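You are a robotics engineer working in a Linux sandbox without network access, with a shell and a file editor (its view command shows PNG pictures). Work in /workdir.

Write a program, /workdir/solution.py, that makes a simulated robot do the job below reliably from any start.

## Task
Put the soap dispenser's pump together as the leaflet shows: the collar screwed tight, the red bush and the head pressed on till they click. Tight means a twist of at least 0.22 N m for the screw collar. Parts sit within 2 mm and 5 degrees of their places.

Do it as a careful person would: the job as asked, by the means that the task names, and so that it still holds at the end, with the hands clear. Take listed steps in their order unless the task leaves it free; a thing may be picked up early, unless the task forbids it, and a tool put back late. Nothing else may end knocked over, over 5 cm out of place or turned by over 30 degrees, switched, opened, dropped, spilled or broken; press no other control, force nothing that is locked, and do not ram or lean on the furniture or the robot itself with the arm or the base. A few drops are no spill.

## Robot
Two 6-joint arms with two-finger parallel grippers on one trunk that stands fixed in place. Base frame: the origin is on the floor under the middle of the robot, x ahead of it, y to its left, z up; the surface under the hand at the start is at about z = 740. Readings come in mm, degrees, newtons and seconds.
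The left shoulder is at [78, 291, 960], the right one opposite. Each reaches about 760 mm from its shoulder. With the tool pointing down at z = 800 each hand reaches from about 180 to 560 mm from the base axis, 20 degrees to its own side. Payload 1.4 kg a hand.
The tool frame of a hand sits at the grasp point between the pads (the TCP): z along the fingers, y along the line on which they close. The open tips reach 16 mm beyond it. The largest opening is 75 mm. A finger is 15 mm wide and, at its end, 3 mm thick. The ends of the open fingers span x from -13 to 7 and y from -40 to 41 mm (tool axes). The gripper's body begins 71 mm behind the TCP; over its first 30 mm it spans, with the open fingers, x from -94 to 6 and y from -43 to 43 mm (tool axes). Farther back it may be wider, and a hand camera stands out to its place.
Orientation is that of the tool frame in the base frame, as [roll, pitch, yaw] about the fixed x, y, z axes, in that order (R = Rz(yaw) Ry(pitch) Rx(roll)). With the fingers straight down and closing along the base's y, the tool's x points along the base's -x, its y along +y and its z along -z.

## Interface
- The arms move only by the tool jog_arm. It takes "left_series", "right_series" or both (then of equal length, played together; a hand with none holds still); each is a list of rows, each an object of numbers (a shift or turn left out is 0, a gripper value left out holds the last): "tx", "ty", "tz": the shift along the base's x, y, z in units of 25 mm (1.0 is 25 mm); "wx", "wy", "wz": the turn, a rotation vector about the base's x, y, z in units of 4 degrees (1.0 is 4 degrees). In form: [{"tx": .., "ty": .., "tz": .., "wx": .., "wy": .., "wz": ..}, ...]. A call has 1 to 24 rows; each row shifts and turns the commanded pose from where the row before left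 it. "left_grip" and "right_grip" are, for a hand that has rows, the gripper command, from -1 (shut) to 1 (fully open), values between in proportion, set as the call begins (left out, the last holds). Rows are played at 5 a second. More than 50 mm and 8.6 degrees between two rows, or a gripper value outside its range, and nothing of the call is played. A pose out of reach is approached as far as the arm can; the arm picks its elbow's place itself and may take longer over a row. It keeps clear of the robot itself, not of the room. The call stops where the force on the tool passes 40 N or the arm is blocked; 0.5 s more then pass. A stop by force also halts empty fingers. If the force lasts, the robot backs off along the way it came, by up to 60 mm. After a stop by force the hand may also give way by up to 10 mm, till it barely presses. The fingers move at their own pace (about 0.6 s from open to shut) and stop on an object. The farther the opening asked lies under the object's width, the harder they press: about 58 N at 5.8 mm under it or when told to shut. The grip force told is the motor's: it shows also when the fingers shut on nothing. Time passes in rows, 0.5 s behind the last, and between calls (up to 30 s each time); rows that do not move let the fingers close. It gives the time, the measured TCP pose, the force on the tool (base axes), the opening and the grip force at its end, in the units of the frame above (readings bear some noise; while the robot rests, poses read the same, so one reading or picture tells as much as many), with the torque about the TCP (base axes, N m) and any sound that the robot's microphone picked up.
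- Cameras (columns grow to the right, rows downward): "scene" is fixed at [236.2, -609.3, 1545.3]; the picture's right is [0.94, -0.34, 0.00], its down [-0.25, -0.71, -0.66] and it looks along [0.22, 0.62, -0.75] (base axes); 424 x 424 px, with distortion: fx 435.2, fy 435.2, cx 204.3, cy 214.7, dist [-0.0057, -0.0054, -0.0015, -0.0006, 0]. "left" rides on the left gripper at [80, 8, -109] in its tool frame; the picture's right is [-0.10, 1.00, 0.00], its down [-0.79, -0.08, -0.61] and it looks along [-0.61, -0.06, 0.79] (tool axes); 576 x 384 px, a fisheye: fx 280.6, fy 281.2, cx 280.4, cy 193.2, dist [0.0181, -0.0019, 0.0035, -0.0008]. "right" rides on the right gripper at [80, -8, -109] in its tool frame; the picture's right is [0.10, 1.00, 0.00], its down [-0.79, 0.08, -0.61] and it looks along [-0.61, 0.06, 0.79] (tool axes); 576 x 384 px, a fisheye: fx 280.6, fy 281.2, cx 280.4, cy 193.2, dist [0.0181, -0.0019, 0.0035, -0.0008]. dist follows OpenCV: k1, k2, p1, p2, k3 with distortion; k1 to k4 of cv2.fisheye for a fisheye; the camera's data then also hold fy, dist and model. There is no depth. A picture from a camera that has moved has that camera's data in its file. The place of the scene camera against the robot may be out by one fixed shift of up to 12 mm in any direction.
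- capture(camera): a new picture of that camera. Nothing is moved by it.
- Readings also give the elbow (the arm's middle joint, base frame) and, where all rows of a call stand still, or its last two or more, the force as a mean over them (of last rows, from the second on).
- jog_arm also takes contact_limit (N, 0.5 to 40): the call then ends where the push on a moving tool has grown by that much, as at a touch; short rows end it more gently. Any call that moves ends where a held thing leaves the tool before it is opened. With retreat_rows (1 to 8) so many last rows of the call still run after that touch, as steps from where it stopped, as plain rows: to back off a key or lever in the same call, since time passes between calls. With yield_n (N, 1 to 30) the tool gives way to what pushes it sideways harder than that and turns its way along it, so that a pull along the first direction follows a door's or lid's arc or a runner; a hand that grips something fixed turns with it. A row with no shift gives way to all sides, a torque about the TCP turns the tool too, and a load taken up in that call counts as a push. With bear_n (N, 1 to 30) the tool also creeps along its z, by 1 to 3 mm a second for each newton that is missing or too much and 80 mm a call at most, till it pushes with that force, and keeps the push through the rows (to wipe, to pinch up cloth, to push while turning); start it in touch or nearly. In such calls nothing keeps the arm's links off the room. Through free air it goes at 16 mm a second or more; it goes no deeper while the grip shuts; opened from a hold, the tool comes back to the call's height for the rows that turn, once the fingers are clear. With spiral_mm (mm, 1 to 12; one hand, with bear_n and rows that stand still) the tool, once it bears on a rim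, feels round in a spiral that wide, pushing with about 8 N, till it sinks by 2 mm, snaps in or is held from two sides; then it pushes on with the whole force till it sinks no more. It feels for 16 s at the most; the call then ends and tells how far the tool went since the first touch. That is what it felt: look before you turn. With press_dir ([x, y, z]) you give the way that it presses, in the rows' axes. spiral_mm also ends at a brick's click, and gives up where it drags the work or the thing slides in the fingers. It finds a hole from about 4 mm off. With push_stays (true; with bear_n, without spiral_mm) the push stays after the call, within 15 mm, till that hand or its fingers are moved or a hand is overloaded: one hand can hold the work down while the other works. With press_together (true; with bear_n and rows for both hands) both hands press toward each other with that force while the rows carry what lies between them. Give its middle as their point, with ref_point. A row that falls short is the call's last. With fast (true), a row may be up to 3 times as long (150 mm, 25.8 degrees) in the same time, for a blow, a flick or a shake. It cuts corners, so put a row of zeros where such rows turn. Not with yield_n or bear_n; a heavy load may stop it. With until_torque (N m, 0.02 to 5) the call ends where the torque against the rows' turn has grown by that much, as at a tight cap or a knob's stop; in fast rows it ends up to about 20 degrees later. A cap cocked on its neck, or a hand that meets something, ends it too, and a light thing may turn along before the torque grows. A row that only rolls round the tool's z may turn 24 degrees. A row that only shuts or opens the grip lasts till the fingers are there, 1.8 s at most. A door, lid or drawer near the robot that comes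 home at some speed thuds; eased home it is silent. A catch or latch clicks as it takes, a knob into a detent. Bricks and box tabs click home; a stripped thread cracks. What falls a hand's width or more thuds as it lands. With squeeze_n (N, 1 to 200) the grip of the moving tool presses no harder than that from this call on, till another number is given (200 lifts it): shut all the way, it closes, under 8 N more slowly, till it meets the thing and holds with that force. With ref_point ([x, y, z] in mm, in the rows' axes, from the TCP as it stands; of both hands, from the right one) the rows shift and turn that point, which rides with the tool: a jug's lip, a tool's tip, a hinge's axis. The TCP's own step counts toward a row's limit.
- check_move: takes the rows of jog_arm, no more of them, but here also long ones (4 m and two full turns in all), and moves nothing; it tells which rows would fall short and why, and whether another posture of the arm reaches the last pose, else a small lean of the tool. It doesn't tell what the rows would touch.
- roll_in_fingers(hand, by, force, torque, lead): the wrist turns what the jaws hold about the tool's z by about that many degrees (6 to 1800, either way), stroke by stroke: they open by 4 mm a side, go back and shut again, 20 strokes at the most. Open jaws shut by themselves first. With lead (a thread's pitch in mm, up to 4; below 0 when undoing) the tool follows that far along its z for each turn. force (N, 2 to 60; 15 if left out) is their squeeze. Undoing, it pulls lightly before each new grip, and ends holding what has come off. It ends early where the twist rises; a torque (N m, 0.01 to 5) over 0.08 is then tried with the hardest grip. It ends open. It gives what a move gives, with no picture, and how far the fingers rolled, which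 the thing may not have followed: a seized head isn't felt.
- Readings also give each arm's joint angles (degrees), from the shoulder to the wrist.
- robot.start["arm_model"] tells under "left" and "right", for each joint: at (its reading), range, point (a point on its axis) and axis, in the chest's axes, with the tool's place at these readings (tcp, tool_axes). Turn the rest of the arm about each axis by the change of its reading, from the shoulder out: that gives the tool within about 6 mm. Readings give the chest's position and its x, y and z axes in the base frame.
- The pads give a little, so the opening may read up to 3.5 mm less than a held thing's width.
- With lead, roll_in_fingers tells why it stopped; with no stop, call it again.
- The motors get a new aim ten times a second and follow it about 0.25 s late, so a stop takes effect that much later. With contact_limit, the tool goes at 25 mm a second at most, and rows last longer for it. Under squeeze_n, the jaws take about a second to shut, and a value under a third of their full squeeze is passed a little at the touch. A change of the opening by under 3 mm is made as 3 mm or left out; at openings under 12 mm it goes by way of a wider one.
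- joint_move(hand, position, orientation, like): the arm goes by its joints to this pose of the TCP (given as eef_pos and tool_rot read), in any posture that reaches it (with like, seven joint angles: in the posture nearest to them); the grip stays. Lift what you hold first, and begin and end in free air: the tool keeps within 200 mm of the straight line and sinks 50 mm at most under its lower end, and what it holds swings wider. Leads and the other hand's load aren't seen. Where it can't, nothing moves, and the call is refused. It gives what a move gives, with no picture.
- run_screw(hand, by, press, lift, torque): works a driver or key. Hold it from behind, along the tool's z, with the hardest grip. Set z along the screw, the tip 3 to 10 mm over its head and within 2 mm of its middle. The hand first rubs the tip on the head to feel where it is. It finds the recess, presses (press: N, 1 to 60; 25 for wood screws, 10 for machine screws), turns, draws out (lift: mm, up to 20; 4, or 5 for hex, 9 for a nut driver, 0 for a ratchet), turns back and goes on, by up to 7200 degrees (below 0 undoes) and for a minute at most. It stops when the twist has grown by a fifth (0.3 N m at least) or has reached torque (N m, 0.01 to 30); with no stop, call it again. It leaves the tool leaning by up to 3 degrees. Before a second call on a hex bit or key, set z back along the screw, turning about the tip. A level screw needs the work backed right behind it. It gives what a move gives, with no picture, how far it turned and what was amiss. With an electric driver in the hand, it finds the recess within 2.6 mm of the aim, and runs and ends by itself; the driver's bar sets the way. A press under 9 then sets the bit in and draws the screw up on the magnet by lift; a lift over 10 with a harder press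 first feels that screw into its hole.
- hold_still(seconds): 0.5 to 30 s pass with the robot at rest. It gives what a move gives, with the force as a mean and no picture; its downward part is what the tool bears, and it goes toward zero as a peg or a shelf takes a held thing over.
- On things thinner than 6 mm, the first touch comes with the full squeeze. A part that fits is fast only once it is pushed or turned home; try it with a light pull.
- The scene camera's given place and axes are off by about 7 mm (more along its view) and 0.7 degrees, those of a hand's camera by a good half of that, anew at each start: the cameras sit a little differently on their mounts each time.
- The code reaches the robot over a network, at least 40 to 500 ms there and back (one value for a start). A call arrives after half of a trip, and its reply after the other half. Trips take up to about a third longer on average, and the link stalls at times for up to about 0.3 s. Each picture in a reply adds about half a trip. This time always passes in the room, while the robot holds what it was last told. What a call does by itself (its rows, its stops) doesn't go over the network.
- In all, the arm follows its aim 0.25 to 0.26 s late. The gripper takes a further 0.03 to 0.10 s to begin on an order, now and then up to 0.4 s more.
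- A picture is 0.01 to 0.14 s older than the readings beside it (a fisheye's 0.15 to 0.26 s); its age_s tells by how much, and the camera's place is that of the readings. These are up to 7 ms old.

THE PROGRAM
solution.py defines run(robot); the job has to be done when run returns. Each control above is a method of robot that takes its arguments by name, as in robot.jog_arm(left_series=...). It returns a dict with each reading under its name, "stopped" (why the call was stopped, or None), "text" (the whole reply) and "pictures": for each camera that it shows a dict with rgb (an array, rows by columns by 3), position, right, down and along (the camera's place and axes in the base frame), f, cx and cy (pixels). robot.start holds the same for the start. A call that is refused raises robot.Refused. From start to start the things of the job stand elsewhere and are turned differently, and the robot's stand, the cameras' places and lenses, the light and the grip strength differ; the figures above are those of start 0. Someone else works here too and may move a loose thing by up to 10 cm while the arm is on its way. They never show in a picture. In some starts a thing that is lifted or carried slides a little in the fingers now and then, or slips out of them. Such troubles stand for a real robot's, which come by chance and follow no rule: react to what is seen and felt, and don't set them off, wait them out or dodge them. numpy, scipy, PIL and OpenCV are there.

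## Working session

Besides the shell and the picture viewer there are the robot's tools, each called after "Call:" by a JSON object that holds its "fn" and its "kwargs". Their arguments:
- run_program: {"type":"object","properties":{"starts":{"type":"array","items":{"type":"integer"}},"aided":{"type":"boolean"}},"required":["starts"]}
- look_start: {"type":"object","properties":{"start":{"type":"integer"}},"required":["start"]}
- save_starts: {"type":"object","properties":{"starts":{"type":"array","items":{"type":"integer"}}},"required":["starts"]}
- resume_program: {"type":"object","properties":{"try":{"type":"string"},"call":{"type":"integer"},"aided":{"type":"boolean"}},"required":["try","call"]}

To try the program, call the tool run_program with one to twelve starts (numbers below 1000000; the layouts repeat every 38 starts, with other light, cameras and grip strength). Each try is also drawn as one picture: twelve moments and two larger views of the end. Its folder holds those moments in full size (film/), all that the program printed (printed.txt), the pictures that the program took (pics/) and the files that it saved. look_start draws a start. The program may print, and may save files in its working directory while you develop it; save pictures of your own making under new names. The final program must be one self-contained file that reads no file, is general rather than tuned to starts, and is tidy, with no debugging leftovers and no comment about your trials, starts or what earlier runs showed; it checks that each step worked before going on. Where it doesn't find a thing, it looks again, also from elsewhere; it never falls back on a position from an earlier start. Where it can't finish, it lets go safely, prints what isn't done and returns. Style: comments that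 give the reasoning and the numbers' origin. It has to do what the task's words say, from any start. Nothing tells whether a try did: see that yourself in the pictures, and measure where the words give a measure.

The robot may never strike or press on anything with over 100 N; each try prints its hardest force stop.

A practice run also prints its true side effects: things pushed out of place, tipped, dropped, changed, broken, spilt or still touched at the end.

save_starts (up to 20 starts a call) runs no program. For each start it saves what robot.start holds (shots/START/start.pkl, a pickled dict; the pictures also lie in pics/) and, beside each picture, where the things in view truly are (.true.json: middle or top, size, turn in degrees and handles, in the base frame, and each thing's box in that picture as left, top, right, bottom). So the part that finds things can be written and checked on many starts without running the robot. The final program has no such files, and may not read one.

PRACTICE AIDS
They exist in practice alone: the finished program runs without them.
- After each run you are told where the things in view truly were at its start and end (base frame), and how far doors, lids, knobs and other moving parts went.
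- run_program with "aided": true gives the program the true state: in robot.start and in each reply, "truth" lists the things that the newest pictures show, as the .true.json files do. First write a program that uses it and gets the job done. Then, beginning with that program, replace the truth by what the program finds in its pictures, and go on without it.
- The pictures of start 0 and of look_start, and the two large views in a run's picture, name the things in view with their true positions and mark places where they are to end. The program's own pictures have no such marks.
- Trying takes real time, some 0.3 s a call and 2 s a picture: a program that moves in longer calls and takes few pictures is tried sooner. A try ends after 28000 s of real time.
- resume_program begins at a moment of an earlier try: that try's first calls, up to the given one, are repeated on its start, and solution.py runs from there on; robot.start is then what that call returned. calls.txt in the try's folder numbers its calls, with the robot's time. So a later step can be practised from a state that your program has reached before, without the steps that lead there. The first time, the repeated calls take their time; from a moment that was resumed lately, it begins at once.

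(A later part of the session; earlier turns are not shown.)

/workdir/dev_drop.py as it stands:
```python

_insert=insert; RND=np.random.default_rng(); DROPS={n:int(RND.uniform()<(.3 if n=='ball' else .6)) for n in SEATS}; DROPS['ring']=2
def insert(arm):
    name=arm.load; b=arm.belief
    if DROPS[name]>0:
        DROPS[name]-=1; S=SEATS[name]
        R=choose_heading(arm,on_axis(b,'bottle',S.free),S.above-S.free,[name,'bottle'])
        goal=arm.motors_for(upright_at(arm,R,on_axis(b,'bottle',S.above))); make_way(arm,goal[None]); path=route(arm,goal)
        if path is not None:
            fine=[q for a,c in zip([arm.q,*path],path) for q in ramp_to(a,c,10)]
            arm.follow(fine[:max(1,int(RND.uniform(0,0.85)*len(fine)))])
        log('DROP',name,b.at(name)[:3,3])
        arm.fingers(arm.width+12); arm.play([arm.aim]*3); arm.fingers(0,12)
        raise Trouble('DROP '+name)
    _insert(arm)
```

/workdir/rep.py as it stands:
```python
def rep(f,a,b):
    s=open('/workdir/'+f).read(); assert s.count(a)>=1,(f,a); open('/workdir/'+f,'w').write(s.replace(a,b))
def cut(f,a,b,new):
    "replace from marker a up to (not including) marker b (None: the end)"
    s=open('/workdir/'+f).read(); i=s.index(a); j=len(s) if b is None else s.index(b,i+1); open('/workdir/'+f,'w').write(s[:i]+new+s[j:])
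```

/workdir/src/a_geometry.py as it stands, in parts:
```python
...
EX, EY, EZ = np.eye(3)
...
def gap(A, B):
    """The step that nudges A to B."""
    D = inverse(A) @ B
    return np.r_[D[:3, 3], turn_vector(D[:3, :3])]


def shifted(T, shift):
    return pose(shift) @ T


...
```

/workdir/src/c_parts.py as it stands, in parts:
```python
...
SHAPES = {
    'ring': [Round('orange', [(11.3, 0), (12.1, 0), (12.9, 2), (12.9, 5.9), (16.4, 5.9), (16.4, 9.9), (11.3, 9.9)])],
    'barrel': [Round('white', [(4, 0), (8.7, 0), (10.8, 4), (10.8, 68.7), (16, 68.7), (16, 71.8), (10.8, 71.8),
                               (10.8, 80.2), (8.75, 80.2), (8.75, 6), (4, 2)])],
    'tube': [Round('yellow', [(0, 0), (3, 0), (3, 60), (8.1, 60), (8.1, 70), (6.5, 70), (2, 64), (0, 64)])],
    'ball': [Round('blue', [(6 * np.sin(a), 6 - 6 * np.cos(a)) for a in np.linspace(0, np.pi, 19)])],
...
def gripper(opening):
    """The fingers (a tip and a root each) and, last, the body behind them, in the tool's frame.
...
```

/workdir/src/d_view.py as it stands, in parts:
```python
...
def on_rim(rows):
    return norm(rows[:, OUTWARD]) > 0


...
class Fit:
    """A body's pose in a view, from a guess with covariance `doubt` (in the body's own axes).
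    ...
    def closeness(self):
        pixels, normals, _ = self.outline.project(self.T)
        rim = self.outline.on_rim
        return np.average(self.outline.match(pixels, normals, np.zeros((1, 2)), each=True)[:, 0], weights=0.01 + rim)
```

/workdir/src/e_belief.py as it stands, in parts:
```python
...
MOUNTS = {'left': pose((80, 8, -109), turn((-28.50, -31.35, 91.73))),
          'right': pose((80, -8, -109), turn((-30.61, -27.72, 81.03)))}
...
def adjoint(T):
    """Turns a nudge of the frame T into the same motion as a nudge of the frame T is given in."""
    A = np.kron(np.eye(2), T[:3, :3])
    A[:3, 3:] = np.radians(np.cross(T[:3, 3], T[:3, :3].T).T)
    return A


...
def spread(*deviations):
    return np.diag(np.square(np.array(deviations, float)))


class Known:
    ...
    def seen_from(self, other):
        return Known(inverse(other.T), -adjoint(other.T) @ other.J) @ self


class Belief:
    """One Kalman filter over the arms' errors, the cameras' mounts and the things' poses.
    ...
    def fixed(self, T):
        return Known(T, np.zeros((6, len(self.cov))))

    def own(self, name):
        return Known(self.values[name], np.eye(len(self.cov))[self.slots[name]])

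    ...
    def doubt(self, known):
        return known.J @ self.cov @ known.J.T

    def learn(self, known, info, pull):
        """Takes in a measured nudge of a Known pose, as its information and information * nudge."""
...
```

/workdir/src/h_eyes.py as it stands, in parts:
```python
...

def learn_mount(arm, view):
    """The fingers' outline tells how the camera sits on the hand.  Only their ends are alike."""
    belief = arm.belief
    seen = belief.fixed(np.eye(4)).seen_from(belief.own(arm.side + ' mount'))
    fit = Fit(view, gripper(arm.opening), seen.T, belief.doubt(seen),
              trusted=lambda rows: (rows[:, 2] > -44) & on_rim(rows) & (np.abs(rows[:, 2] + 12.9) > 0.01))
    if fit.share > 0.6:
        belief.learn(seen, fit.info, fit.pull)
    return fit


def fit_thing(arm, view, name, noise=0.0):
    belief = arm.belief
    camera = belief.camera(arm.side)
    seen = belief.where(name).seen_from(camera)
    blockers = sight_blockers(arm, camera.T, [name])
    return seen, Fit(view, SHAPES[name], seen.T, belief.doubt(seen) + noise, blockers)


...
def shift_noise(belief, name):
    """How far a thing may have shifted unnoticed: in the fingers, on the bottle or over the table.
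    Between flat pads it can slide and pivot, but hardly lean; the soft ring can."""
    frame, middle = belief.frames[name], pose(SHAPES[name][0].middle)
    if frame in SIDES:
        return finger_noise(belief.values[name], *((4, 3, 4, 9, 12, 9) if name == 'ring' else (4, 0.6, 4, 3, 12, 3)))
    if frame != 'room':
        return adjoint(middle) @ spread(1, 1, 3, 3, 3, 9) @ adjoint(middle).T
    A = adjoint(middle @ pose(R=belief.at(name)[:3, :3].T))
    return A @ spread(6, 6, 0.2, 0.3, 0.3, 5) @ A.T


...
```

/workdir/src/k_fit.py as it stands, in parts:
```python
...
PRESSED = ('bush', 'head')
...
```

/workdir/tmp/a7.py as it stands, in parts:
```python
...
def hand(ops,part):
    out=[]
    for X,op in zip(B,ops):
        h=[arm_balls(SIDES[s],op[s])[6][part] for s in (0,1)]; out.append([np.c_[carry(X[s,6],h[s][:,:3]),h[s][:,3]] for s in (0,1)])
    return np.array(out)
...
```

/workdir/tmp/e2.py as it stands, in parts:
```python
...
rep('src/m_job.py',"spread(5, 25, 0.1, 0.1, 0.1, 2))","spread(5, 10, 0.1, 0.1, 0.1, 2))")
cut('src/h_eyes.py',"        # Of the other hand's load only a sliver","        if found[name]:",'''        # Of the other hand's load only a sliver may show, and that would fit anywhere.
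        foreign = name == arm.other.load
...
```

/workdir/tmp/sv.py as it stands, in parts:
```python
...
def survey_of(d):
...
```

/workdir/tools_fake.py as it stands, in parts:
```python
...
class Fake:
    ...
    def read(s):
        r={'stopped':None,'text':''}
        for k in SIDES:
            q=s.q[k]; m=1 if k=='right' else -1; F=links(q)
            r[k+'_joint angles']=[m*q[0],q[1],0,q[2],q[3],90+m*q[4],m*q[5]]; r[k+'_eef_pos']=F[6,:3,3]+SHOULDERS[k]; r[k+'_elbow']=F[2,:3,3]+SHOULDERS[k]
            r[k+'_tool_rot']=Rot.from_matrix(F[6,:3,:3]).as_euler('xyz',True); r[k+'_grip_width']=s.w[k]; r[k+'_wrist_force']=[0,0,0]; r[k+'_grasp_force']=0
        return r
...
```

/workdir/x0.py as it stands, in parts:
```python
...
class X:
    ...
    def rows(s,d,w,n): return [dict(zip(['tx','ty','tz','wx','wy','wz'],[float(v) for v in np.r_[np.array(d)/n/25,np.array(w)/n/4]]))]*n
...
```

```bash
cd /workdir && cat src/k_fit.py src/m_job.py
```

```text
# ======================================================================================
# Putting a part in.
# ======================================================================================

# For each part, as heights of its foot above the bottle's: where it is brought to, the rims that it
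# must pass (whose, and where), where it is let go, and where it then rests.
Seat = collections.namedtuple('Seat', 'above rims free rest')
BARREL = 77.6
MOUTH, STEM = BARREL + 80.2, 197
SEATS = {'ring': Seat(172, [('bottle', 142)], 138.5, 136),
         'barrel': Seat(176, [('ring', 146)], BARREL + 6, BARREL),
         'tube': Seat(MOUTH + 30, [('barrel', MOUTH), ('barrel', MOUTH - 60)], MOUTH - 62, 24),
         'ball': Seat(MOUTH + 30, [('barrel', MOUTH)], MOUTH + 4, 89),
         'spring': Seat(MOUTH + 30, [('barrel', MOUTH)], MOUTH - 20, 94),
         'piston': Seat(MOUTH + 30, [('barrel', MOUTH)], MOUTH - 18, 130),
         'bush': Seat(STEM + 30, [('piston', STEM), ('barrel', MOUTH)], MOUTH - 2, MOUTH - 5.8),
         'collar': Seat(STEM + 22, [('bottle', 149.5)], 140, 135),
         'head': Seat(STEM + 30, [('piston', STEM)], STEM - 3, STEM - 12)}

PRESSED = ('bush', 'head')
# How far above its seat a part may be measured and yet count as down on it.
SLIGHT = {'ring': 2, 'barrel': 2.5, 'piston': 3, 'bush': 0.8, 'collar': 3, 'head': 1.2}


class Gone(Trouble):
    """The bottle, or a part that was put on it, doesn't show where it should."""

    def __init__(self, name):
        super().__init__('the %s is not to be seen in its place' % name)
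        self.name = name


def on_axis(belief, host, height):
    """The point at a height above the bottle's foot that lies over the top of the host."""
    top = carry(belief.at(host), max(solid.high for solid in SHAPES[host]) * EZ)
    return np.r_[top[:2], belief.at('bottle')[2, 3] + height]


def watch(helper, heights, postures):
    """Brings a hand's camera to where it sees the bottle's axis at these heights from the side,
    clear of the other arm's postures."""
    points = helper.belief.at('bottle')[:3, 3] + np.outer(heights, EZ)
    own = bearing(helper, points[0])
    for span, distances, dips in ((30, (150, 180, 220), (15, 25, 35)), (60, (180, 220, 270), (15, 30, 45))):
        q = vantage(helper, points, own + np.arange(-span, span + 1, 15), own, distances, dips, avoid=postures)
        if q is not None:
            travel(helper, q, opening=OPEN)
            if not look(helper, ['bottle'])['bottle']:
                raise Gone('bottle')
            return
    raise Trouble('no place for the second camera')


def foot_levers(arm):
    """How far the load's foot moves in the room for one degree of each joint."""
    foot = arm.belief.values[arm.load][:3, 3]
    return arm.tool[:3, :3] @ (adjoint(pose(-foot)) @ joint_levers(arm.q))[:3]


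def foot_height(arm):
    return arm.belief.at(arm.load)[2, 3] - arm.belief.at('bottle')[2, 3]


def wiggle(arm, radius):
    """Draws the load twice round a spiral while it bears lightly on a rim, so that it finds the
    hole.  The wrist gives 5 mm to a newton, so the load's own circles are much smaller."""
    aim, steps = arm.aim, np.arange(22)
    spiral = (radius + steps[:, None] / 7) * np.c_[np.cos(0.6 * steps), np.sin(0.6 * steps)]
    aims = np.tile(aim, (24, 1))
    aims[:22, 3:5] += spiral @ np.linalg.inv(foot_levers(arm)[:2, 3:5]).T
    arm.play(aims)


def sight(arm, *hosts):
    """Looks at the load and its host with both cameras."""
    found = [look(eye, [arm.load, *hosts], steady=['spring']) for eye in (arm, arm.other)]
    own, other = (f[arm.load] for f in found)
    if other is False or not (own or other):
        raise Trouble('the %s is not to be seen in the hand' % arm.load)
    for name in hosts:
        if not any(f[name] for f in found):
            raise Gone(name)


def line_up(arm, R, host, rim):
    """Brings the load's foot just over a rim, till both cameras agree that it is there.  Returns
    how far the foot moves for one degree of the shoulder."""
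    belief = arm.belief
    arm.line(upright_at(arm, R, on_axis(belief, host, rim + 9)), 6, free=False)
    for enough in (0.4, 0.6, 0.7, 0.9, 1.2):
        sight(arm, host)
        way, foot = foot_levers(arm)[:, 1], belief.values[arm.load][:3, 3]
        goal = upright_at(arm, R, on_axis(belief, host, rim) + 4.5 * way / way[2])
        if arm.settle(goal, foot, across=enough, along=2.5, tilt=1.5, axis=unit(way), tries=0):
            break
        arm.settle(goal, foot, across=0.4, along=1.8, tilt=1.0, axis=unit(way))
    log('   lined up', enough, belief.at(arm.load)[:3, 3] - on_axis(belief, host, rim), 'tilt %.1f' % angle(belief.at(arm.load)[:3, 2], EZ))
    return way


def enter(arm, R, host, rim, depth):
    """Dips the load in past a rim.  One that skids off over the rim is lined up anew."""
    belief, name = arm.belief, arm.load
    for skid in (2, 4, 8):
        way = line_up(arm, R, host, rim)
        # The ball is let fall from here.  Fingertips that followed it into the bore would catch there.
        if depth <= 0:
            return
        # The shoulder alone takes it down, as every joint that moves adds to the scatter.
        arm.step_joints(np.eye(6)[1] * (rim - depth - 1.5 - foot_height(arm)) / way[2])
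        for radius in (2, 5, 5, None):
            off = belief.at(name)[:3, 3] - on_axis(belief, host, rim)
            log('   dipped', off, arm.force)
            if off[2] < max(0.3 * depth, 1) - depth:
                return
            if radius is None or norm(off[:2]) > skid:
                break
            wiggle(arm, radius)
    raise Trouble('the %s does not go into the %s' % (name, host))


def lower(arm, R, host, height):
    """Takes the load straight down, in steps so short that a snag pushes with a few newtons only.
    Returns whether it got there."""
    step, stalls = 6, 0
    while foot_height(arm) > height + 2.5 and stalls < 3:
        before = foot_height(arm)
        aim = max(before - step, height)
        arm.line(upright_at(arm, R, on_axis(arm.belief, host, aim)), 5, free=False)
        log('   lower', arm.belief.at(arm.load)[:3, 3] - on_axis(arm.belief, host, aim), arm.force)
        step = min(step + 3, 15)
        if foot_height(arm) > aim + 3:
            step = 6
            wiggle(arm, 2)
        stalls += foot_height(arm) > before - 1.5
    return stalls < 3


def insert(arm):
    """Brings the load over the bottle and as far in as the fingers can take it."""
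    belief, name = arm.belief, arm.load
    above, rims, free, _ = SEATS[name]
    (host, first), (_, last) = rims[0], rims[-1]
    R = choose_heading(arm, on_axis(belief, host, free), above - free, [name, 'bottle'])
    postures = arm.motors_for(np.array([upright_at(arm, R, on_axis(belief, host, h)) for h in (above, last, free)]))
    watch(arm.other, (min(first, MOUTH) - 25, first, above - 10), postures)
    travel(arm, postures[0])
    sight(arm)
    for host, rim in rims:
        if (rim < first or name == 'collar') and not lower(arm, R, host, rim + 9):
            raise Trouble('the %s is stuck' % name)
        if not held_well(arm):
            raise Trouble('the %s has slid in the fingers' % name)
        # Fingers that came down farther on the part than they should would meet the rim.
        stop = free + max(HOLDS[name][0] - 0.5 - fingertips(arm), 0)
        enter(arm, R, host, rim, min(4.5, rim - stop))
    # What sticks well inside is better let go: drawing it out again would lift the barrel with it.
    if not lower(arm, R, host, stop):
        arm.relax()
        sight(arm)
        if foot_height(arm) > rim - 6:
            raise Trouble('the %s is stuck' % name)
    log('   in', belief.at(name)[:3, 3] - on_axis(belief, host, free), arm.force)
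    look(arm.other, [name])


def press(arm):
    """Pushes the load straight down, harder and harder, till it clicks."""
    q = arm.q
    for force in (4, 8, 12, 16, 20, 25, 30):
        if not arm.clicked:
            aim = q + arm.strain_for(q, force)
            arm.play([*ramp_to(arm.aim, aim, 5), aim, aim, aim])
            log('   press', force, arm.force, arm.belief.at(arm.load)[:3, 3], arm.q - q)
    arm.play(ramp_to(arm.aim, arm.q, 8))


def stand_on_axis(belief, name, height, play):
    """Takes it that a part stands upright over its host, `play` mm about a height."""
    R = (inverse(belief.at('bottle')) @ belief.at(name if name in belief.values else 'bottle'))[:3, :3]
    x, y, _ = carry(inverse(belief.at('bottle')), on_axis(belief, SEATS[name].rims[-1][0], height))
    belief.put(name, pose((x, y, height), swing(R[:, 2], EZ) @ R), spread(0.6, 0.6, play, 1.5, 1.5, 5), 'bottle')


def jiggle(arms):
    """A part may hang in the barrel by friction alone.  Rocking the barrel in the neck frees it."""
    arm = take_hold(arms, 'barrel')
    wiggle(arm, 4)
    release(arm, 'bottle', spread(0.5, 0.5, 0.3, 0.5, 0.5, 1), 60)


def peer(arms, name):
    """Looks straight down the barrel's bore.  Returns whether a part shows in it, and whether
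    it lies at the bottom.

    The floor there has a third of the wall's light or less.  The tube's cup makes it yellow: red
    exceeds blue by half of their sum.  The ball makes it grey, with a black gap round it between 6
    and 8.5 mm from the axis.  The spring's coils hide that gap: even the darkest of them are twice
    as light as the floor."""
    belief = arms[0].belief
    mouth, floor = on_axis(belief, 'barrel', MOUTH), on_axis(belief, 'barrel', SEATS['spring'].rest)
    for arm in arms:
        own = bearing(arm, mouth)
        q = vantage(arm, np.array([mouth, floor]), own + np.arange(-60, 61, 20), own, (150, 175, 200), (90,))
        if q is not None:
            make_way(arm, q[None])
            travel(arm, q, opening=OPEN)
            view = arm.photo()
            if not any(look(arm, ['barrel', 'bottle'], view).values()):
                raise Gone('bottle')
            rings = [[turn(a * EZ) @ (radius, 0, 0) for a in range(0, 360, 15)] for radius in (3, *np.arange(6, 9, 0.5), 10)]
            spots = carry(inverse(camera_of(view)), on_axis(belief, 'barrel', SEATS['spring'].rest) + rings)
            colours = sample(view.rgb, view.pixel(spots))
            (red, _, blue), light = colours[0].mean(0), colours.mean(2)
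            middle, darkest, wall = np.median([light[0], light[1:-1].min(0), light[-1]], 1)
            yellow, deep = (red - blue) / (red + blue + 2) > 0.25, middle < 0.4 * wall
            log('   peer', name, '%.2f' % ((red - blue) / (red + blue + 2)), middle, darkest, wall)
            return {'tube': yellow, 'ball': deep and not yellow, 'spring': deep and darkest > 1.15 * middle}[name], deep
    raise Trouble('no place to look down the barrel from')


def seated(arms, name):
    """Whether a part sits in its place.  If it shows elsewhere on the bottle, the belief has it
    there; if it shows nowhere, it is forgotten."""
    belief, (_, _, free, rest) = arms[0].belief, SEATS[name]
    sunk = name in ('tube', 'ball', 'spring')
    stand_on_axis(belief, name, free if sunk else (2 * rest + free) / 3, 1.5 if sunk else (free - rest) / 2)
    found = [look(eye, ['bottle', name], steady=['spring']) for eye in arms]
    if not any(f['bottle'] and f[name] is not None for f in found):
        travel(arms[1], HOME[arms[1].side])
        watch(arms[0], (120, STEM), arms[1].q[None])
        found[0] = look(arms[0], [name], steady=['spring'])
    found = [f[name] for f in found]
    height, tilt = belief.values[name][2, 3], angle(belief.at(name)[:3, 2], EZ)
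    log('   seated', name, found, belief.values[name][:3, 3], 'tilt %.1f' % tilt)
    if sunk and not all(found):
        inside, down = peer(arms, name)
        if inside:
            stand_on_axis(belief, name, rest if down else height, 0.5)
            return down
    if not (all if name == 'spring' else any)(found):
        belief.forget(name)
        return False
    clicked = name in PRESSED and any(arm.clicked for arm in arms)
    return not sunk and (clicked or height < rest + SLIGHT[name] and tilt < 6)


# ======================================================================================
# The job.
# ======================================================================================

def get_bearings(arms):
    """Finds the boards, the leaflet and the parts."""
    views = []
    for arm in arms:
        picture = arm.snap()
        arm.grey = table_grey(picture)
        views.append(arm.develop(picture))
        learn_mount(arm, views[-1])
    for aside in (0, 12, -12):
        views += survey(arms, aside)
        try:
            find_boards(arms, views)
        except Trouble:
            continue
        arms[0].belief.put('leaflet', find_leaflet(views), spread(5, 10, 0.1, 0.1, 0.1, 2))
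        search(views)
        return True
    raise Trouble('the drying boards are not to be found')


def gaps_at(belief, spots, names):
    """How far each spot on the table is from the nearest of the things."""
    points = np.insert(spots, 2, TABLE + 6, -1)
    return np.min([solid.distance(carry(inverse(belief.at(name)), points)) for name in names
                   if belief.frames.get(name) == 'room' for solid in SHAPES[name]] + [np.full(len(spots), 999)], 0)


def free_spot(arm):
    """A place in easy reach with room all round, well away from the bottle."""
    spots = square(np.arange(-400, 501, 10.0))
    spots = spots[(spots[:, 0] > 290) & (np.abs(spots[:, 1]) < 400)]
    cost = (norm(spots - (370, 0.7 * SHOULDERS[arm.side][1])) + 5 * np.maximum(70 - gaps_at(arm.belief, spots, SHAPES), 0)
            + 5 * np.maximum(120 - gaps_at(arm.belief, spots, ['bottle']), 0))
    return spots[cost.argmin()]


def station_costs(belief, spots, shunned):
    """The bottle is best stood midway between the arms, where both hands reach it from many sides,
    with room for them between it and the boards and parts; and twice that from the shunned parts."""
    boards, parts = gaps_at(belief, spots, BOARDS), gaps_at(belief, spots, SEATS)
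    return (norm((spots - (355, 0)) * (1.3, 1)) + 3 * np.maximum(75 - parts, 0) + 2 * np.maximum(60 - boards, 0)
            + 3 * np.maximum(150 - gaps_at(belief, spots, shunned), 0) + 1000 * (boards < 38) + 1000 * (parts < 40))


def choose_station(arms, shunned):
    """Where the pump is to be put together, or None if the bottle stands well enough as it is."""
    belief = arms[0].belief
    T = belief.at('bottle')
    spots = np.vstack([T[:2, 3], square(np.arange(-140, 141, 10.0)) + (440, 0)])
    cost = station_costs(belief, spots, shunned)
    cost[0] += -50 if belief.frames['bottle'] == 'room' and T[2, 2] > 0.99 and T[2, 3] < TABLE + 4 else np.inf
    best = np.inf, None
    for _ in range(12):
        k = cost.argmin()
        if cost[k] + 80 < best[0]:
            screwing = min(plan_screwing(arm, np.r_[spots[k], TABLE])[0] for arm in arms)
            log('station', spots[k], cost[k], screwing)
            best = min(best, (cost[k] + 20 * screwing, k), key=lambda option: option[0])
            cost[norm(spots - spots[k]) < 25] = np.inf
    if best[0] > 1000:
        raise Trouble('no room on the table to work on the bottle')
    return spots[best[1]] if best[1] else None


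def holder(arms):
    return next((arm for arm in arms if arm.load), None)


def take(arms, name):
    """The arm that holds a thing fit to be put in.  It is picked up and passed on as need be."""
    belief = arms[0].belief
    for _ in range(6):
        arm = holder(arms)
        if arm is None:
            if belief.frames.get(name) != 'bottle':
                locate(arms, name)
            arm = pick(arms, name)
        seen = sees_load(arm)
        if seen and held_well(arm):
            return arm
        if not (seen and hand_over(arm)):
            set_down(arm, free_spot(arm))
    raise Trouble('the %s is not to be held the right way' % name)


def place_bottle(arms, *shunned):
    """Returns whether the bottle stands where both hands can work on it; if not, moves it there."""
    belief, arm = arms[0].belief, holder(arms)
    if not (arm and arm.load == 'bottle'):
        locate(arms, 'bottle')
    for name in SEATS:
        if belief.frames.get(name) == 'bottle':
            belief.loosen(name, spread(1, 1, 0.3, 1, 1, 1))
    spot = choose_station(arms, shunned)
    if spot is not None:
        if arm and arm.load != 'bottle':
            set_down(arm, free_spot(arm))
        if not holder(arms):
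            pick(arms, 'bottle')
        set_down(take(arms, 'bottle'), spot)
    return spot is None


def clear_round(arms, name):
    """Moves one thing away that hems a part in.  Being tall, the bottle does so from farther off;
    it is left alone once the collar covers its neck.  So are the parts that stand in holders."""
    belief = arms[0].belief
    spot = carry(belief.at(name), middle_of(name))[None, :2]
    gaps = {other: gaps_at(belief, spot, [other])[0] - 50 * (other == 'bottle') for other in ('bottle', *SEATS)
            if other != name and not (other in HOLDERS and other in belief.values and belief.at(other)[2, 2] > 0.9)}
    for other in sorted((other for other in gaps if gaps[other] < 50), key=gaps.get):
        log('clear', name, other, gaps[other])
        if other != 'bottle':
            locate(arms, other)
            with contextlib.suppress(Hemmed):
                arm = pick(arms, other)
                set_down(arm, free_spot(arm))
                return locate(arms, other)
        elif belief.frames.get('collar') != 'bottle' and choose_station(arms, [name]) is not None:
            return persist(arms, place_bottle, name)


def put_in(arms, name):
    """One go at putting a part in, from wherever it is.  Returns whether it then sits in its place."""
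    belief = arms[0].belief
    if belief.frames.get(name) in ('bottle', None) and seated(arms, name):
        return True
    if belief.frames.get(name) == 'bottle' and name in ('tube', 'spring', 'piston'):
        jiggle(arms)
        if seated(arms, name):
            return True
    for arm in arms:
        arm.clicked = False
    if name in PRESSED and belief.frames.get(name) == 'bottle' and belief.values[name][2, 3] < SEATS[name].free + 1.5:
        arm = take_hold(arms, name)
    else:
        arm = take(arms, name)
        insert(arm)
    if name in PRESSED:
        press(arm)
    release(arm, 'bottle', np.zeros((6, 6)), 60 if name in ('bush', 'collar') else 30)
    return seated([arm.other, arm], name)


def back_off(arm):
    """Takes a hand out of touch.  One with a load goes straight up; an empty one opens first."""
    belief = arm.belief
    arm.relax()
    if arm.load and arm.opening < 2.5:
        log('   lost', arm.load, arm.opening)
        belief.forget(arm.load)
        arm.load = None
    if arm.load:
        foot = belief.at(arm.load)[:3, 3]
        tops = [carry(belief.at(name), 2 * middle_of(name)) for name in ('bottle', *SEATS) if belief.chain(name)[-1] == 'room']
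        clear = max([top[2] for top in tops if norm((top - foot)[:2]) < 12] + [TABLE + rise_for(arm.load)]) + 12
        arm.line(shifted(arm.tool, max(clear - foot[2], 5) * EZ), 8)
    elif clearance(arm, arm.q[None])[0] < 12:
        arm.fingers(min(arm.opening + 15, OPEN))
        back = -arm.tool[:3, 2]
        goals = [shifted(arm.tool, 55 * way) for way in (back, EZ, unit(back + EZ), unit(back * (1, 1, 0.01)))]
        arm.line(max(goals, key=lambda goal: np.minimum(clearance(arm, arm.straight(goal)), 12).mean()), 8)


def attempt(step, *details):
    """Does a step that may fail without harm."""
    try:
        step(*details)
    except Trouble as trouble:
        log('   attempt', step.__name__, trouble)


def unload(arms):
    for arm in arms:
        if arm.load:
            attempt(set_down, arm, free_spot(arm))


def persist(arms, step, *details):
    """Does a step till it has worked.  After a trouble the hands back off; every third time a
    load is put down, to be gripped anew, and a part that has gone from the bottle is put back."""
    belief, why = arms[0].belief, 'it does not end up in its place'
    for go in range(1, 11):
        try:
            if step(arms, *details):
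                return
        except Trouble as trouble:
            log('TROUBLE', details, trouble)
            why = str(trouble)
            # The upper hand goes first, as the lower one may be steadying the bottle.
            for arm in sorted(arms, key=lambda arm: -arm.tool[2, 3]):
                attempt(back_off, arm)
            if isinstance(trouble, Hemmed) and go > 1 and belief.frames.get(trouble.name) == 'room':
                attempt(clear_round, arms, trouble.name)
                unload(arms)
            gone = trouble.name if isinstance(trouble, Gone) else None
            if gone == 'bottle':
                persist(arms, place_bottle)
            if go % 3 == 0:
                unload(arms)
                if gone in SEATS and not holder(arms):
                    persist(arms, put_in, gone)
    raise Trouble(why)


def run(robot):
    belief = Belief(SHAPES)
    arms = [Arm(side, robot, belief) for side in SIDES]
    arms[0].other, arms[1].other = arms[1], arms[0]
    steps = [('put the %s in' % name, put_in, name) for name in SEATS]
    steps.insert(-1, ('screw the collar tight', screw))
    steps[:0] = [('find the things', get_bearings), ('stand the bottle in reach', place_bottle)]
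    try:
        while steps:
            persist(arms, *steps[0][1:])
            del steps[0]
        print('The pump is put together.')
    except Trouble as trouble:
        print('Gave up, as %s.  Not done: %s.' % (trouble, '; '.join(step[0] for step in steps)))
        unload(arms)
    for arm in arms:
        attempt(travel, arm, HOME[arm.side], 35, None if arm.load else OPEN)
```

```bash
cd /workdir && python3 - <<'EOF'
from rep import *
cut('src/h_eyes.py','def learn_mount(arm, view):','def fit_thing(arm','''def learn_mount(arm, view):
    """The fingers' outline tells how the camera sits on the hand.  Only their ends are alike.  Their
    many parallel edges allow false fits along the view, so fits are begun at several depths."""
    belief = arm.belief
    seen = belief.fixed(np.eye(4)).seen_from(belief.own(arm.side + ' mount'))
    guesses = [shifted(seen.T, depth * EZ) for depth in range(-15, 16, 5)]
    fits = [Fit(view, gripper(arm.opening), guess, belief.doubt(seen), trusted=finger_ends) for guess in guesses]
    good = [(fit, guess) for fit, guess in zip(fits, guesses) if fit.share > 0.85]
    if good:
        fit, guess = max(good, key=lambda pair: pair[0].share + pair[0].closeness() - 0.01 * pair[0].surprise)
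        belief.learn(seen, fit.info, fit.pull + fit.info @ gap(seen.T, guess))


''')
rep('src/h_eyes.py','def learn_mount(arm, view):','''def finger_ends(rows):
    return (rows[:, 2] > -44) & on_rim(rows) & (np.abs(rows[:, 2] + 12.9) > 0.01)


def learn_mount(arm, view):''')
EOF
cat rep.py; sed -n 15,40p src/h_eyes.py; grep -h "   seated" runs/0{49,50,51,52,54}_*/log.txt | grep -v "\[True, True\]" | awk '{print $2,$3,$4}' | sort | uniq -c
```

```text
def rep(f,a,b):
    s=open('/workdir/'+f).read(); assert s.count(a)>=1,(f,a); open('/workdir/'+f,'w').write(s.replace(a,b))
def cut(f,a,b,new):
    "replace from marker a up to (not including) marker b (None: the end)"
    s=open('/workdir/'+f).read(); i=s.index(a); j=len(s) if b is None else s.index(b,i+1); open('/workdir/'+f,'w').write(s[:i]+new+s[j:])
def landmarks(belief, but=None):
    return [name for name in ('long', 'short', 'bottle') if belief.frames.get(name) == 'room' and name != but]


def finger_ends(rows):
    return (rows[:, 2] > -44) & on_rim(rows) & (np.abs(rows[:, 2] + 12.9) > 0.01)


def learn_mount(arm, view):
    """The fingers' outline tells how the camera sits on the hand.  Only their ends are alike.  Their
    many parallel edges allow false fits along the view, so fits are begun at several depths."""
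    belief = arm.belief
    seen = belief.fixed(np.eye(4)).seen_from(belief.own(arm.side + ' mount'))
    guesses = [shifted(seen.T, depth * EZ) for depth in range(-15, 16, 5)]
    fits = [Fit(view, gripper(arm.opening), guess, belief.doubt(seen), trusted=finger_ends) for guess in guesses]
    good = [(fit, guess) for fit, guess in zip(fits, guesses) if fit.share > 0.85]
    if good:
        fit, guess = max(good, key=lambda pair: pair[0].share + pair[0].closeness() - 0.01 * pair[0].surprise)
        belief.learn(seen, fit.info, fit.pull + fit.info @ gap(seen.T, guess))


def fit_thing(arm, view, name, noise=0.0):
    belief = arm.belief
    camera = belief.camera(arm.side)
    seen = belief.where(name).seen_from(camera)
    blockers = sight_blockers(arm, camera.T, [name])
     36 ball [False, False]
      4 ball [False, None]
      3 barrel [None, False]
      3 bush [False, False]
      1 bush [None, False]
      2 bush [None, True]
      1 collar [False, None]
      1 collar [None, False]
      1 head [False, False]
      1 head [None, False]
      2 piston [False, False]
      6 piston [False, None]
      1 piston [True, False]
     11 ring [False, False]
      4 ring [False, None]
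      4 ring [None, False]
     21 spring [False, False]
      7 spring [False, None]
      7 spring [False, True]
      1 spring [None, False]
      3 spring [True, False]
     35 tube [False, False]
      1 tube [False, True]
      1 tube [None, False]
      1 tube [True, None]
```

```bash
cd /workdir && cat src/f_arm.py src/a_geometry.py
```

```text
# ======================================================================================
# Moving an arm.
# ======================================================================================

class Trouble(Exception):
    """A step didn't work; the text says how."""


# Friction stops each motor this far short of its aim, give or take SCATTER (degrees).
DEAD_BAND = np.array([0.19, 0.48, 0.40, 0.28, 0.31, 0.25])
SCATTER = 0.13
STIFFNESS = np.array([80, 80, 80, 10, 10, 10])      # N m a radian, from pressing on the table
OPEN = 75.0


def between(A, B, share):
    """The pose part of the way from A to B, on a straight line."""
    return nudge(A, share * gap(A, B))


def ramp_to(a, b, pace, turning=6.5):
    """Even steps from one posture to another: `pace` mm and `turning` degrees of the tool at most."""
    tools = links(a + (b - a) * np.linspace(0, 1, 5)[:, None])[:, 6]
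    steps = np.array([gap(A, B) for A, B in zip(tools, tools[1:])])
    count = int(4 * max(norm(steps[:, :3]).max() / pace, norm(steps[:, 3:]).max() / turning, np.abs(b - a).max() / 40)) + 1
    return a + (b - a) * np.arange(1, count + 1)[:, None] / count


class Arm:
    """Moves are planned in the motors' angles and handed over as rows of tool steps, so that each
    joint's dead band can be made up for by itself."""

    def __init__(self, side, robot, belief):
        self.side, self.robot, self.belief = side, robot, belief
        self.other, self.grey, self.clicked = None, None, False
        self.load, self.width = None, 0     # what the fingers hold, and how wide it is there
        self.last_seen = None               # the load's last fit in this hand's camera: pose and share
        self.missed = []                    # grips since the last that held: width and the tool's x axis
        self.note(robot.start)
        self.aim = self.q.copy()        # where the motors were last told to go
        self.shy = 0.0                  # further room that the robot has asked for between the arms

    @property
    def q(self):
        return self.belief.motors[self.side]

    @property
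    def tool(self):
        return self.belief.at(self.side)

    def note(self, reply):
        """Takes the readings of a reply.  The joint angles are rounded to 0.1 degree, which is
        0.7 mm at the tool, so they are refined by the tool's and the elbow's readings."""
        side, mirror = self.side, 1 if self.side == 'right' else -1
        a = reply[side + '_joint angles']
        rough = np.array([mirror * a[0], a[1], a[3], a[4], mirror * (a[5] - 90), mirror * a[6]])
        roll, pitch, yaw = reply[side + '_tool_rot']
        read = pose(np.subtract(reply[side + '_eef_pos'], SHOULDERS[side]),
                    turn(yaw * EZ) @ turn(pitch * EY) @ turn(roll * EX))
        elbow = np.subtract(reply[side + '_elbow'], SHOULDERS[side])

        def misses(step):
            frames = links(rough + step)
            off = gap(read, frames[6])
            return np.r_[step / 0.04, off[:3] / 0.1, off[3:] / 0.04, (frames[2, :3, 3] - elbow) / 0.1]

        self.belief.move(side, rough - np.linalg.lstsq(slopes(misses, 6), misses(np.zeros(6)), rcond=None)[0])
        self.opening = reply[side + '_grip_width']
        self.force = np.array(reply.get(side + '_mean force', reply[side + '_wrist_force']))
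        self.clicked |= 'snap' in str(reply.get('heard'))
        self.reply = reply

    def motors_for(self, T):
        """The motors' angles that truly put the tool at T (or a stack); NaN where none do."""
        true = joints_for(inverse(self.belief.values[self.side + ' base']) @ T)
        q = true
        for _ in range(2):
            q = q + true - self.belief.true_joints(self.side, q)
        return np.where(((q > RANGES[:, 0]) & (q < RANGES[:, 1])).all(-1, keepdims=True), q, np.nan)

    def frames(self, q):
        return self.belief.values[self.side + ' base'] @ links(self.belief.true_joints(self.side, q))

    def play(self, aims, opening=None, **options):
        """Sends the motors through the aims, one a row.  Returns whether `until_torque` stopped it;
        any other stop is a trouble."""
        if opening is not None:
            options[self.side + '_grip'] = float(np.clip(2 * opening / OPEN - 1, -1, 1))
        aims = [q for a, b in zip([self.aim, *aims], aims) for q in ramp_to(a, b, 44, 7.5)]
        for first in range(0, len(aims), 24):
            batch = np.array([self.aim, *aims[first:first + 24]])
            tools = links(batch)[:, 6]
            steps = [np.r_[(B - A)[:3, 3] / 25, turn_vector(B[:3, :3] @ A[:3, :3].T) / 4]
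                     for A, B in zip(tools, tools[1:])]
            rows = [dict(zip(('tx', 'ty', 'tz', 'wx', 'wy', 'wz'), step.tolist())) for step in steps]
            try:
                self.note(self.robot.jog_arm(**{self.side + '_series': rows}, **options))
            except self.robot.Refused as refusal:
                raise Trouble('a move was refused: %s' % refusal)
            self.aim = batch[-1]
            # After a stop, or a row that fell short, the robot's own aim is about where the arm is.
            why = self.reply['stopped'] or 'short by' in self.reply['text'] and 'a pose was out of reach'
            if why:
                self.aim = self.q
                self.shy += 3 * ('the other arm' in self.reply['text'])
                if 'torque grew' in why:
                    return True
                raise Trouble(why.split(';')[0])
        return False

    def relax(self):
        """Stops pushing on whatever the hand touches."""
        self.play([self.q + self.sag(self.q)] * 3)

    def make_up(self, short):
        """The robot adds up the steps to an aim of its own, which drifts from ours by some millimetres.
        That shows in what the motors fall short by."""
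        self.aim = self.aim - 0.3 * np.clip(short, -0.5, 0.5)

    def strain_for(self, q, push, twist=0.0):
        """How far beyond the postures q the motors must aim to push the load straight down with
        `push` N, and to twist it clockwise with `twist` N m.  Aiming lower would not do: the
        wrist is so much softer than the arm that the hand would swerve."""
        point = carry(self.belief.values[self.load], SHAPES[self.load][0].middle) if self.load else 15 * EZ
        levers = adjoint(pose(-point)) @ joint_levers(q)
        down = -self.frames(q)[6, 2, :3]
        return np.degrees((np.degrees(push * down @ levers[:3]) / 1000 + twist * down @ levers[3:]) / STIFFNESS)

    def sag(self, q):
        """The strain that bears the load.  Only the bottle, with its 3 N, bends the arm: by up to 25 mm."""
        return self.strain_for(q, -3.0) if self.load == 'bottle' else 0.0

    def follow(self, path, pace=30.0, free=True, push=0.0, **options):
        """Goes through motor angles, `pace` mm a row at most, leading each joint by its dead band.
        Unless it is meant to touch something, the arm has to get there."""
        aims = []
        for a, b in zip([self.q, *path], path):
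            way = np.clip((b - a) / 0.1, -1, 1)
            aims += [q + self.sag(q) + way * DEAD_BAND + (push and self.strain_for(q, push)) for q in ramp_to(a, b, pace)]
        stopped = self.play(aims + aims[-1:], **options)
        if free:
            short = path[-1] - self.q
            missed = joint_levers(self.q) @ short
            if norm(missed[:3]) > 18 or norm(missed[3:]) > 4:
                log('SHORT', self.side, path[-1], self.q, self.other.q)
                self.relax()
                self.aim = self.q + self.sag(self.q)
                raise Trouble('the %s arm fell short of its aim' % self.side)
            self.make_up(short * (np.abs(b - a) > 0.3))
        return stopped

    def straight(self, goal, start=None):
        """Motor angles along the straight line to the tool pose `goal`."""
        start = self.tool if start is None else start
        step = gap(start, goal)
        count = int(max(norm(step[:3]) / 10, norm(step[3:]) / 5)) + 1
        return self.motors_for(np.array([between(start, goal, k / count) for k in range(1, count + 1)]))

    def line(self, goal, pace=15.0, **options):
        path = self.straight(goal)
        if np.isnan(path).any():
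            raise Trouble('a straight move leaves the reach of the arm')
        return self.follow(path, pace, **options)

    def step_joints(self, change):
        """A small move of some joints, while the others rest in the middle of their dead bands."""
        way, start = np.sign(change), self.q
        change = change + (way * SLACK + self.belief.slack[self.side]) * (way != 0)
        aim = start + change + self.sag(start) + way * DEAD_BAND
        self.play([(self.aim + aim) / 2, aim])
        self.make_up(start + change - self.q)

    def settle(self, goal, tip, across=0.4, along=1.0, tilt=1.0, axis=EZ, tries=10):
        """Brings the tool's point `tip` to where it is in the pose `goal`, within tolerances across
        and along an axis of the room.  Every joint that moves adds its scatter, so each step
        takes the few joints that promise the least error.  Returns whether it got there."""
        to_axis = swing(axis, EZ)
        for attempt in range(tries + 1):
            T = self.tool
            into = to_axis @ T[:3, :3]
            weigh = np.diag(1 / np.array([across, across, along, tilt, tilt, 5 * tilt]))
            weigh = weigh @ np.kron(np.eye(2), into) @ adjoint(pose(-tip))
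            miss = weigh @ gap(T, goal)
            if max(norm(miss[:2]), abs(miss[2]), norm(miss[3:])) < 1:
                return True
            if attempt == tries:
                return False
            levers, best = weigh @ joint_levers(self.q), (np.inf, None)
            for chosen in (np.arange(1, 64)[:, None] >> np.arange(6)) % 2 > 0:
                A, change = levers[:, chosen], np.zeros(6)
                change[chosen] = np.linalg.solve(A.T @ A + 1e-3 * np.eye(chosen.sum()), A.T @ miss)
                # Scatter counts half: an unlucky step can be taken again.
                cost = norm(miss - levers @ change) ** 2 + 0.5 * SCATTER ** 2 * np.sum(A * A)
                best = min(best, (cost, change), key=lambda option: option[0])
            self.step_joints(best[1])

    def fingers(self, opening, squeeze=None):
        options = {} if squeeze is None else {'squeeze_n': squeeze}
        self.play([self.aim] * (1 if squeeze is None else 6), opening, **options)

    def snap(self):
        return self.robot.capture(camera=self.side)['pictures'][self.side]

    def photo(self):
        return self.develop(self.snap())

    def develop(self, picture):
        """A View that also remembers who took it, and in which posture."""
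        view = View(picture, self.grey)
        view.arm, view.q = self, self.q
        view.hands = gripper(self.opening), (gripper(self.other.opening), self.other.tool)
        return view
import collections
import contextlib
import copy
import itertools

import cv2
import numpy as np
from scipy.sparse.csgraph import dijkstra
from scipy.spatial import ConvexHull
from scipy.spatial.distance import cdist
from scipy.spatial.transform import Rotation

# ======================================================================================
# Geometry.  Millimetres and degrees throughout; a pose is a 4 x 4 matrix.
# ======================================================================================

EX, EY, EZ = np.eye(3)


def norm(v):
    return np.sqrt(np.einsum('...i,...i', v, v))


def unit(v):
    return v / (norm(v)[..., None] + 1e-12)


def turn(vector):
    """Rotation matrix of a rotation vector."""
    return cv2.Rodrigues(np.radians(np.asarray(vector, float)))[0]


def turn_vector(R):
    """Rotation vector of a rotation matrix (OpenCV's own rounds small turns to zero)."""
    sine = np.array([R[2, 1] - R[1, 2], R[0, 2] - R[2, 0], R[1, 0] - R[0, 1]]) / 2
    cosine = (np.trace(R) - 1) / 2
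    if cosine < -0.9:
        return np.degrees(cv2.Rodrigues(np.ascontiguousarray(R))[0].ravel())
    return unit(sine) * np.degrees(np.arctan2(norm(sine), cosine))


def angle(a, b):
    return np.degrees(np.arctan2(norm(np.cross(a, b)), np.sum(a * b, -1)))


def swing(a, b):
    """The least rotation that takes direction a to direction b."""
    axis = np.cross(a, b)
    if norm(axis) < 1e-9:
        axis = np.cross(a, EX if abs(a[0]) < 0.9 else EY)
    return turn(unit(axis) * angle(a, b))


def pose(place=(0, 0, 0), R=np.eye(3)):
    T = np.eye(4)
    T[:3, :3], T[:3, 3] = R, place
    return T


def inverse(T):
    return pose(-T[:3, :3].T @ T[:3, 3], T[:3, :3].T)


def carry(T, points):
    return np.asarray(points, float) @ T[:3, :3].T + T[:3, 3]


def nudge(T, step):
    """T after a small step (shift, rotation vector) in its own axes."""
    return T @ pose(step[:3], turn(step[3:]))


def gap(A, B):
    """The step that nudges A to B."""
    D = inverse(A) @ B
    return np.r_[D[:3, 3], turn_vector(D[:3, :3])]


def shifted(T, shift):
    return pose(shift) @ T


def slopes(function, size, h=1e-3):
    """Jacobian at zero of a function of `size` numbers."""
    at_zero = function(np.zeros(size))
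    return np.array([function(h * e) - at_zero for e in np.eye(size)]).T / h
```

```bash
cd /workdir && python3 - <<'EOF'
from rep import *
rep('src/h_eyes.py',"pair[0].share + pair[0].closeness() - 0.01 * pair[0].surprise)","pair[0].share + pair[0].closeness())")
rep('src/h_eyes.py',"""        return adjoint(middle) @ spread(1, 1, 3, 3, 3, 9) @ adjoint(middle).T
""","""        return adjoint(middle) @ spread(1, 1, 3, *[8 if name == 'ring' else 3] * 2, 9) @ adjoint(middle).T
""")
rep('src/k_fit.py',"""    clicked = name in PRESSED and any(arm.clicked for arm in arms)
""","""    # A ring that is cocked in the neck looks level from one side.
    if name == 'ring' and False in found:
        return False
    clicked = name in PRESSED and any(arm.clicked for arm in arms)
""")
EOF
cat tmp/l3.py | head -30; cat > tmp/c4.py <<'EOF'
exec(open('/workdir/tmp/sv.py').read())
for d in ['056_start204','051_start28','051_start29','052_start113','052_start131','054_start200']:
    b,arms,views,truth=survey_of('/workdir/runs/'+d)
    for a in arms:
        bb=Belief(SHAPES); a.belief=bb; a.opening=75.0; out=[]
        for v in [v for v in views if v.arm is a]:
            learn_mount(a,v); out.append(gap(MOUNTS[a.side],bb.values[a.side+' mount'])[2])
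        print(d,a.side,np.array(out),np.sqrt(np.diag(bb.doubt(bb.own(a.side+' mount'))))*10)
EOF
export OMP_NUM_THREADS=1; python3 tmp/c4.py; python3 build.py dev_hooks.py dev_drop.py dev_run.py
```

```text
exec(open('/workdir/tmp/sv.py').read())
for d in sys.argv[1:]:
    b,arms,views,truth=survey_of(d); t0=time.time()
    for n in ('leaflet','bottle',*SEATS): b.forget(n)
    b.put('leaflet', find_leaflet(views), spread(5, 10, 0.1, 0.1, 0.1, 2)); search(views)
    print(d[-8:],[(n,(carry(b.at(n),middle_of(n))-truth[n]['centre']).round().astype(int).tolist()) if n in b.values else n for n in ('bottle',*SEATS) if n in truth],'%.0fs'%(time.time()-t0))
    # ring upside down: what would be chosen?
    log=print
    for spot in ((300,250),(236,-82),(520,-100)):
        b.put('ring',pose((*spot,TABLE+9.9),turn(180*EX)),spread(1,1,1,1,1,1)); g=choose_grip(arms,'ring'); a=g.arm
        print(a.side,'cost %.1f'%g.cost,g.width,g.opening,'tool z',(b.at('ring')@g.T)[:3,2].round(2),'x',(b.at('ring')@g.T)[:3,0].round(2))
        keep=b.motors[a.side]; b.motors[a.side]=a.motors_for(b.at('ring')@g.T); clasp('ring',g); choose_landing(a,free_spot(a)); a.load=None; b.motors[a.side]=keep
    log=lambda *a:0
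056_start204 left [7.7 7.7 7.6 7.6 7.6 7.6] [2.4 1.4 1.2 0.6 0.9 0.5]
056_start204 right [-2.9 -3.  -2.9 -2.9 -3.  -3. ] [2.5 1.5 1.3 0.6 0.9 0.5]
051_start28 left [4.7 4.7 4.7 4.7 4.7 4.7] [2.3 1.4 1.1 0.6 0.8 0.5]
051_start28 right [10.4 10.5 10.5 10.5 10.5 10.5] [2.2 1.3 1.1 0.6 0.8 0.5]
051_start29 left [-4.5 -4.5 -4.5 -4.5 -4.5 -4.5] [2.4 1.5 1.2 0.6 0.9 0.5]
051_start29 right [11.2 11.2 11.2 11.2 11.2 11.2] [2.1 1.3 1.1 0.6 0.8 0.5]
052_start113 left [10.4 10.4 10.4 10.4 10.4 10.4] [2.2 1.3 1.1 0.6 0.9 0.5]
052_start113 right [3.8 3.8 3.8 3.8 3.8 3.9] [2.4 1.4 1.2 0.6 0.9 0.5]
052_start131 left [3.4 3.4 3.4 3.4 3.4 3.4] [2.  1.4 1.1 0.6 0.8 0.5]
052_start131 right [-4.9 -4.9 -5.  -4.9 -4.9 -4.9] [2.6 1.5 1.3 0.6 0.9 0.5]
054_start200 left [2.3 2.4 2.4 2.4 2.4 2.3] [2.5 1.4 1.2 0.6 0.9 0.5]
054_start200 right [5.6 5.6 5.6 5.6 5.6 5.6] [2.3 1.4 1.2 0.6 0.9 0.5]
2816 lines
```

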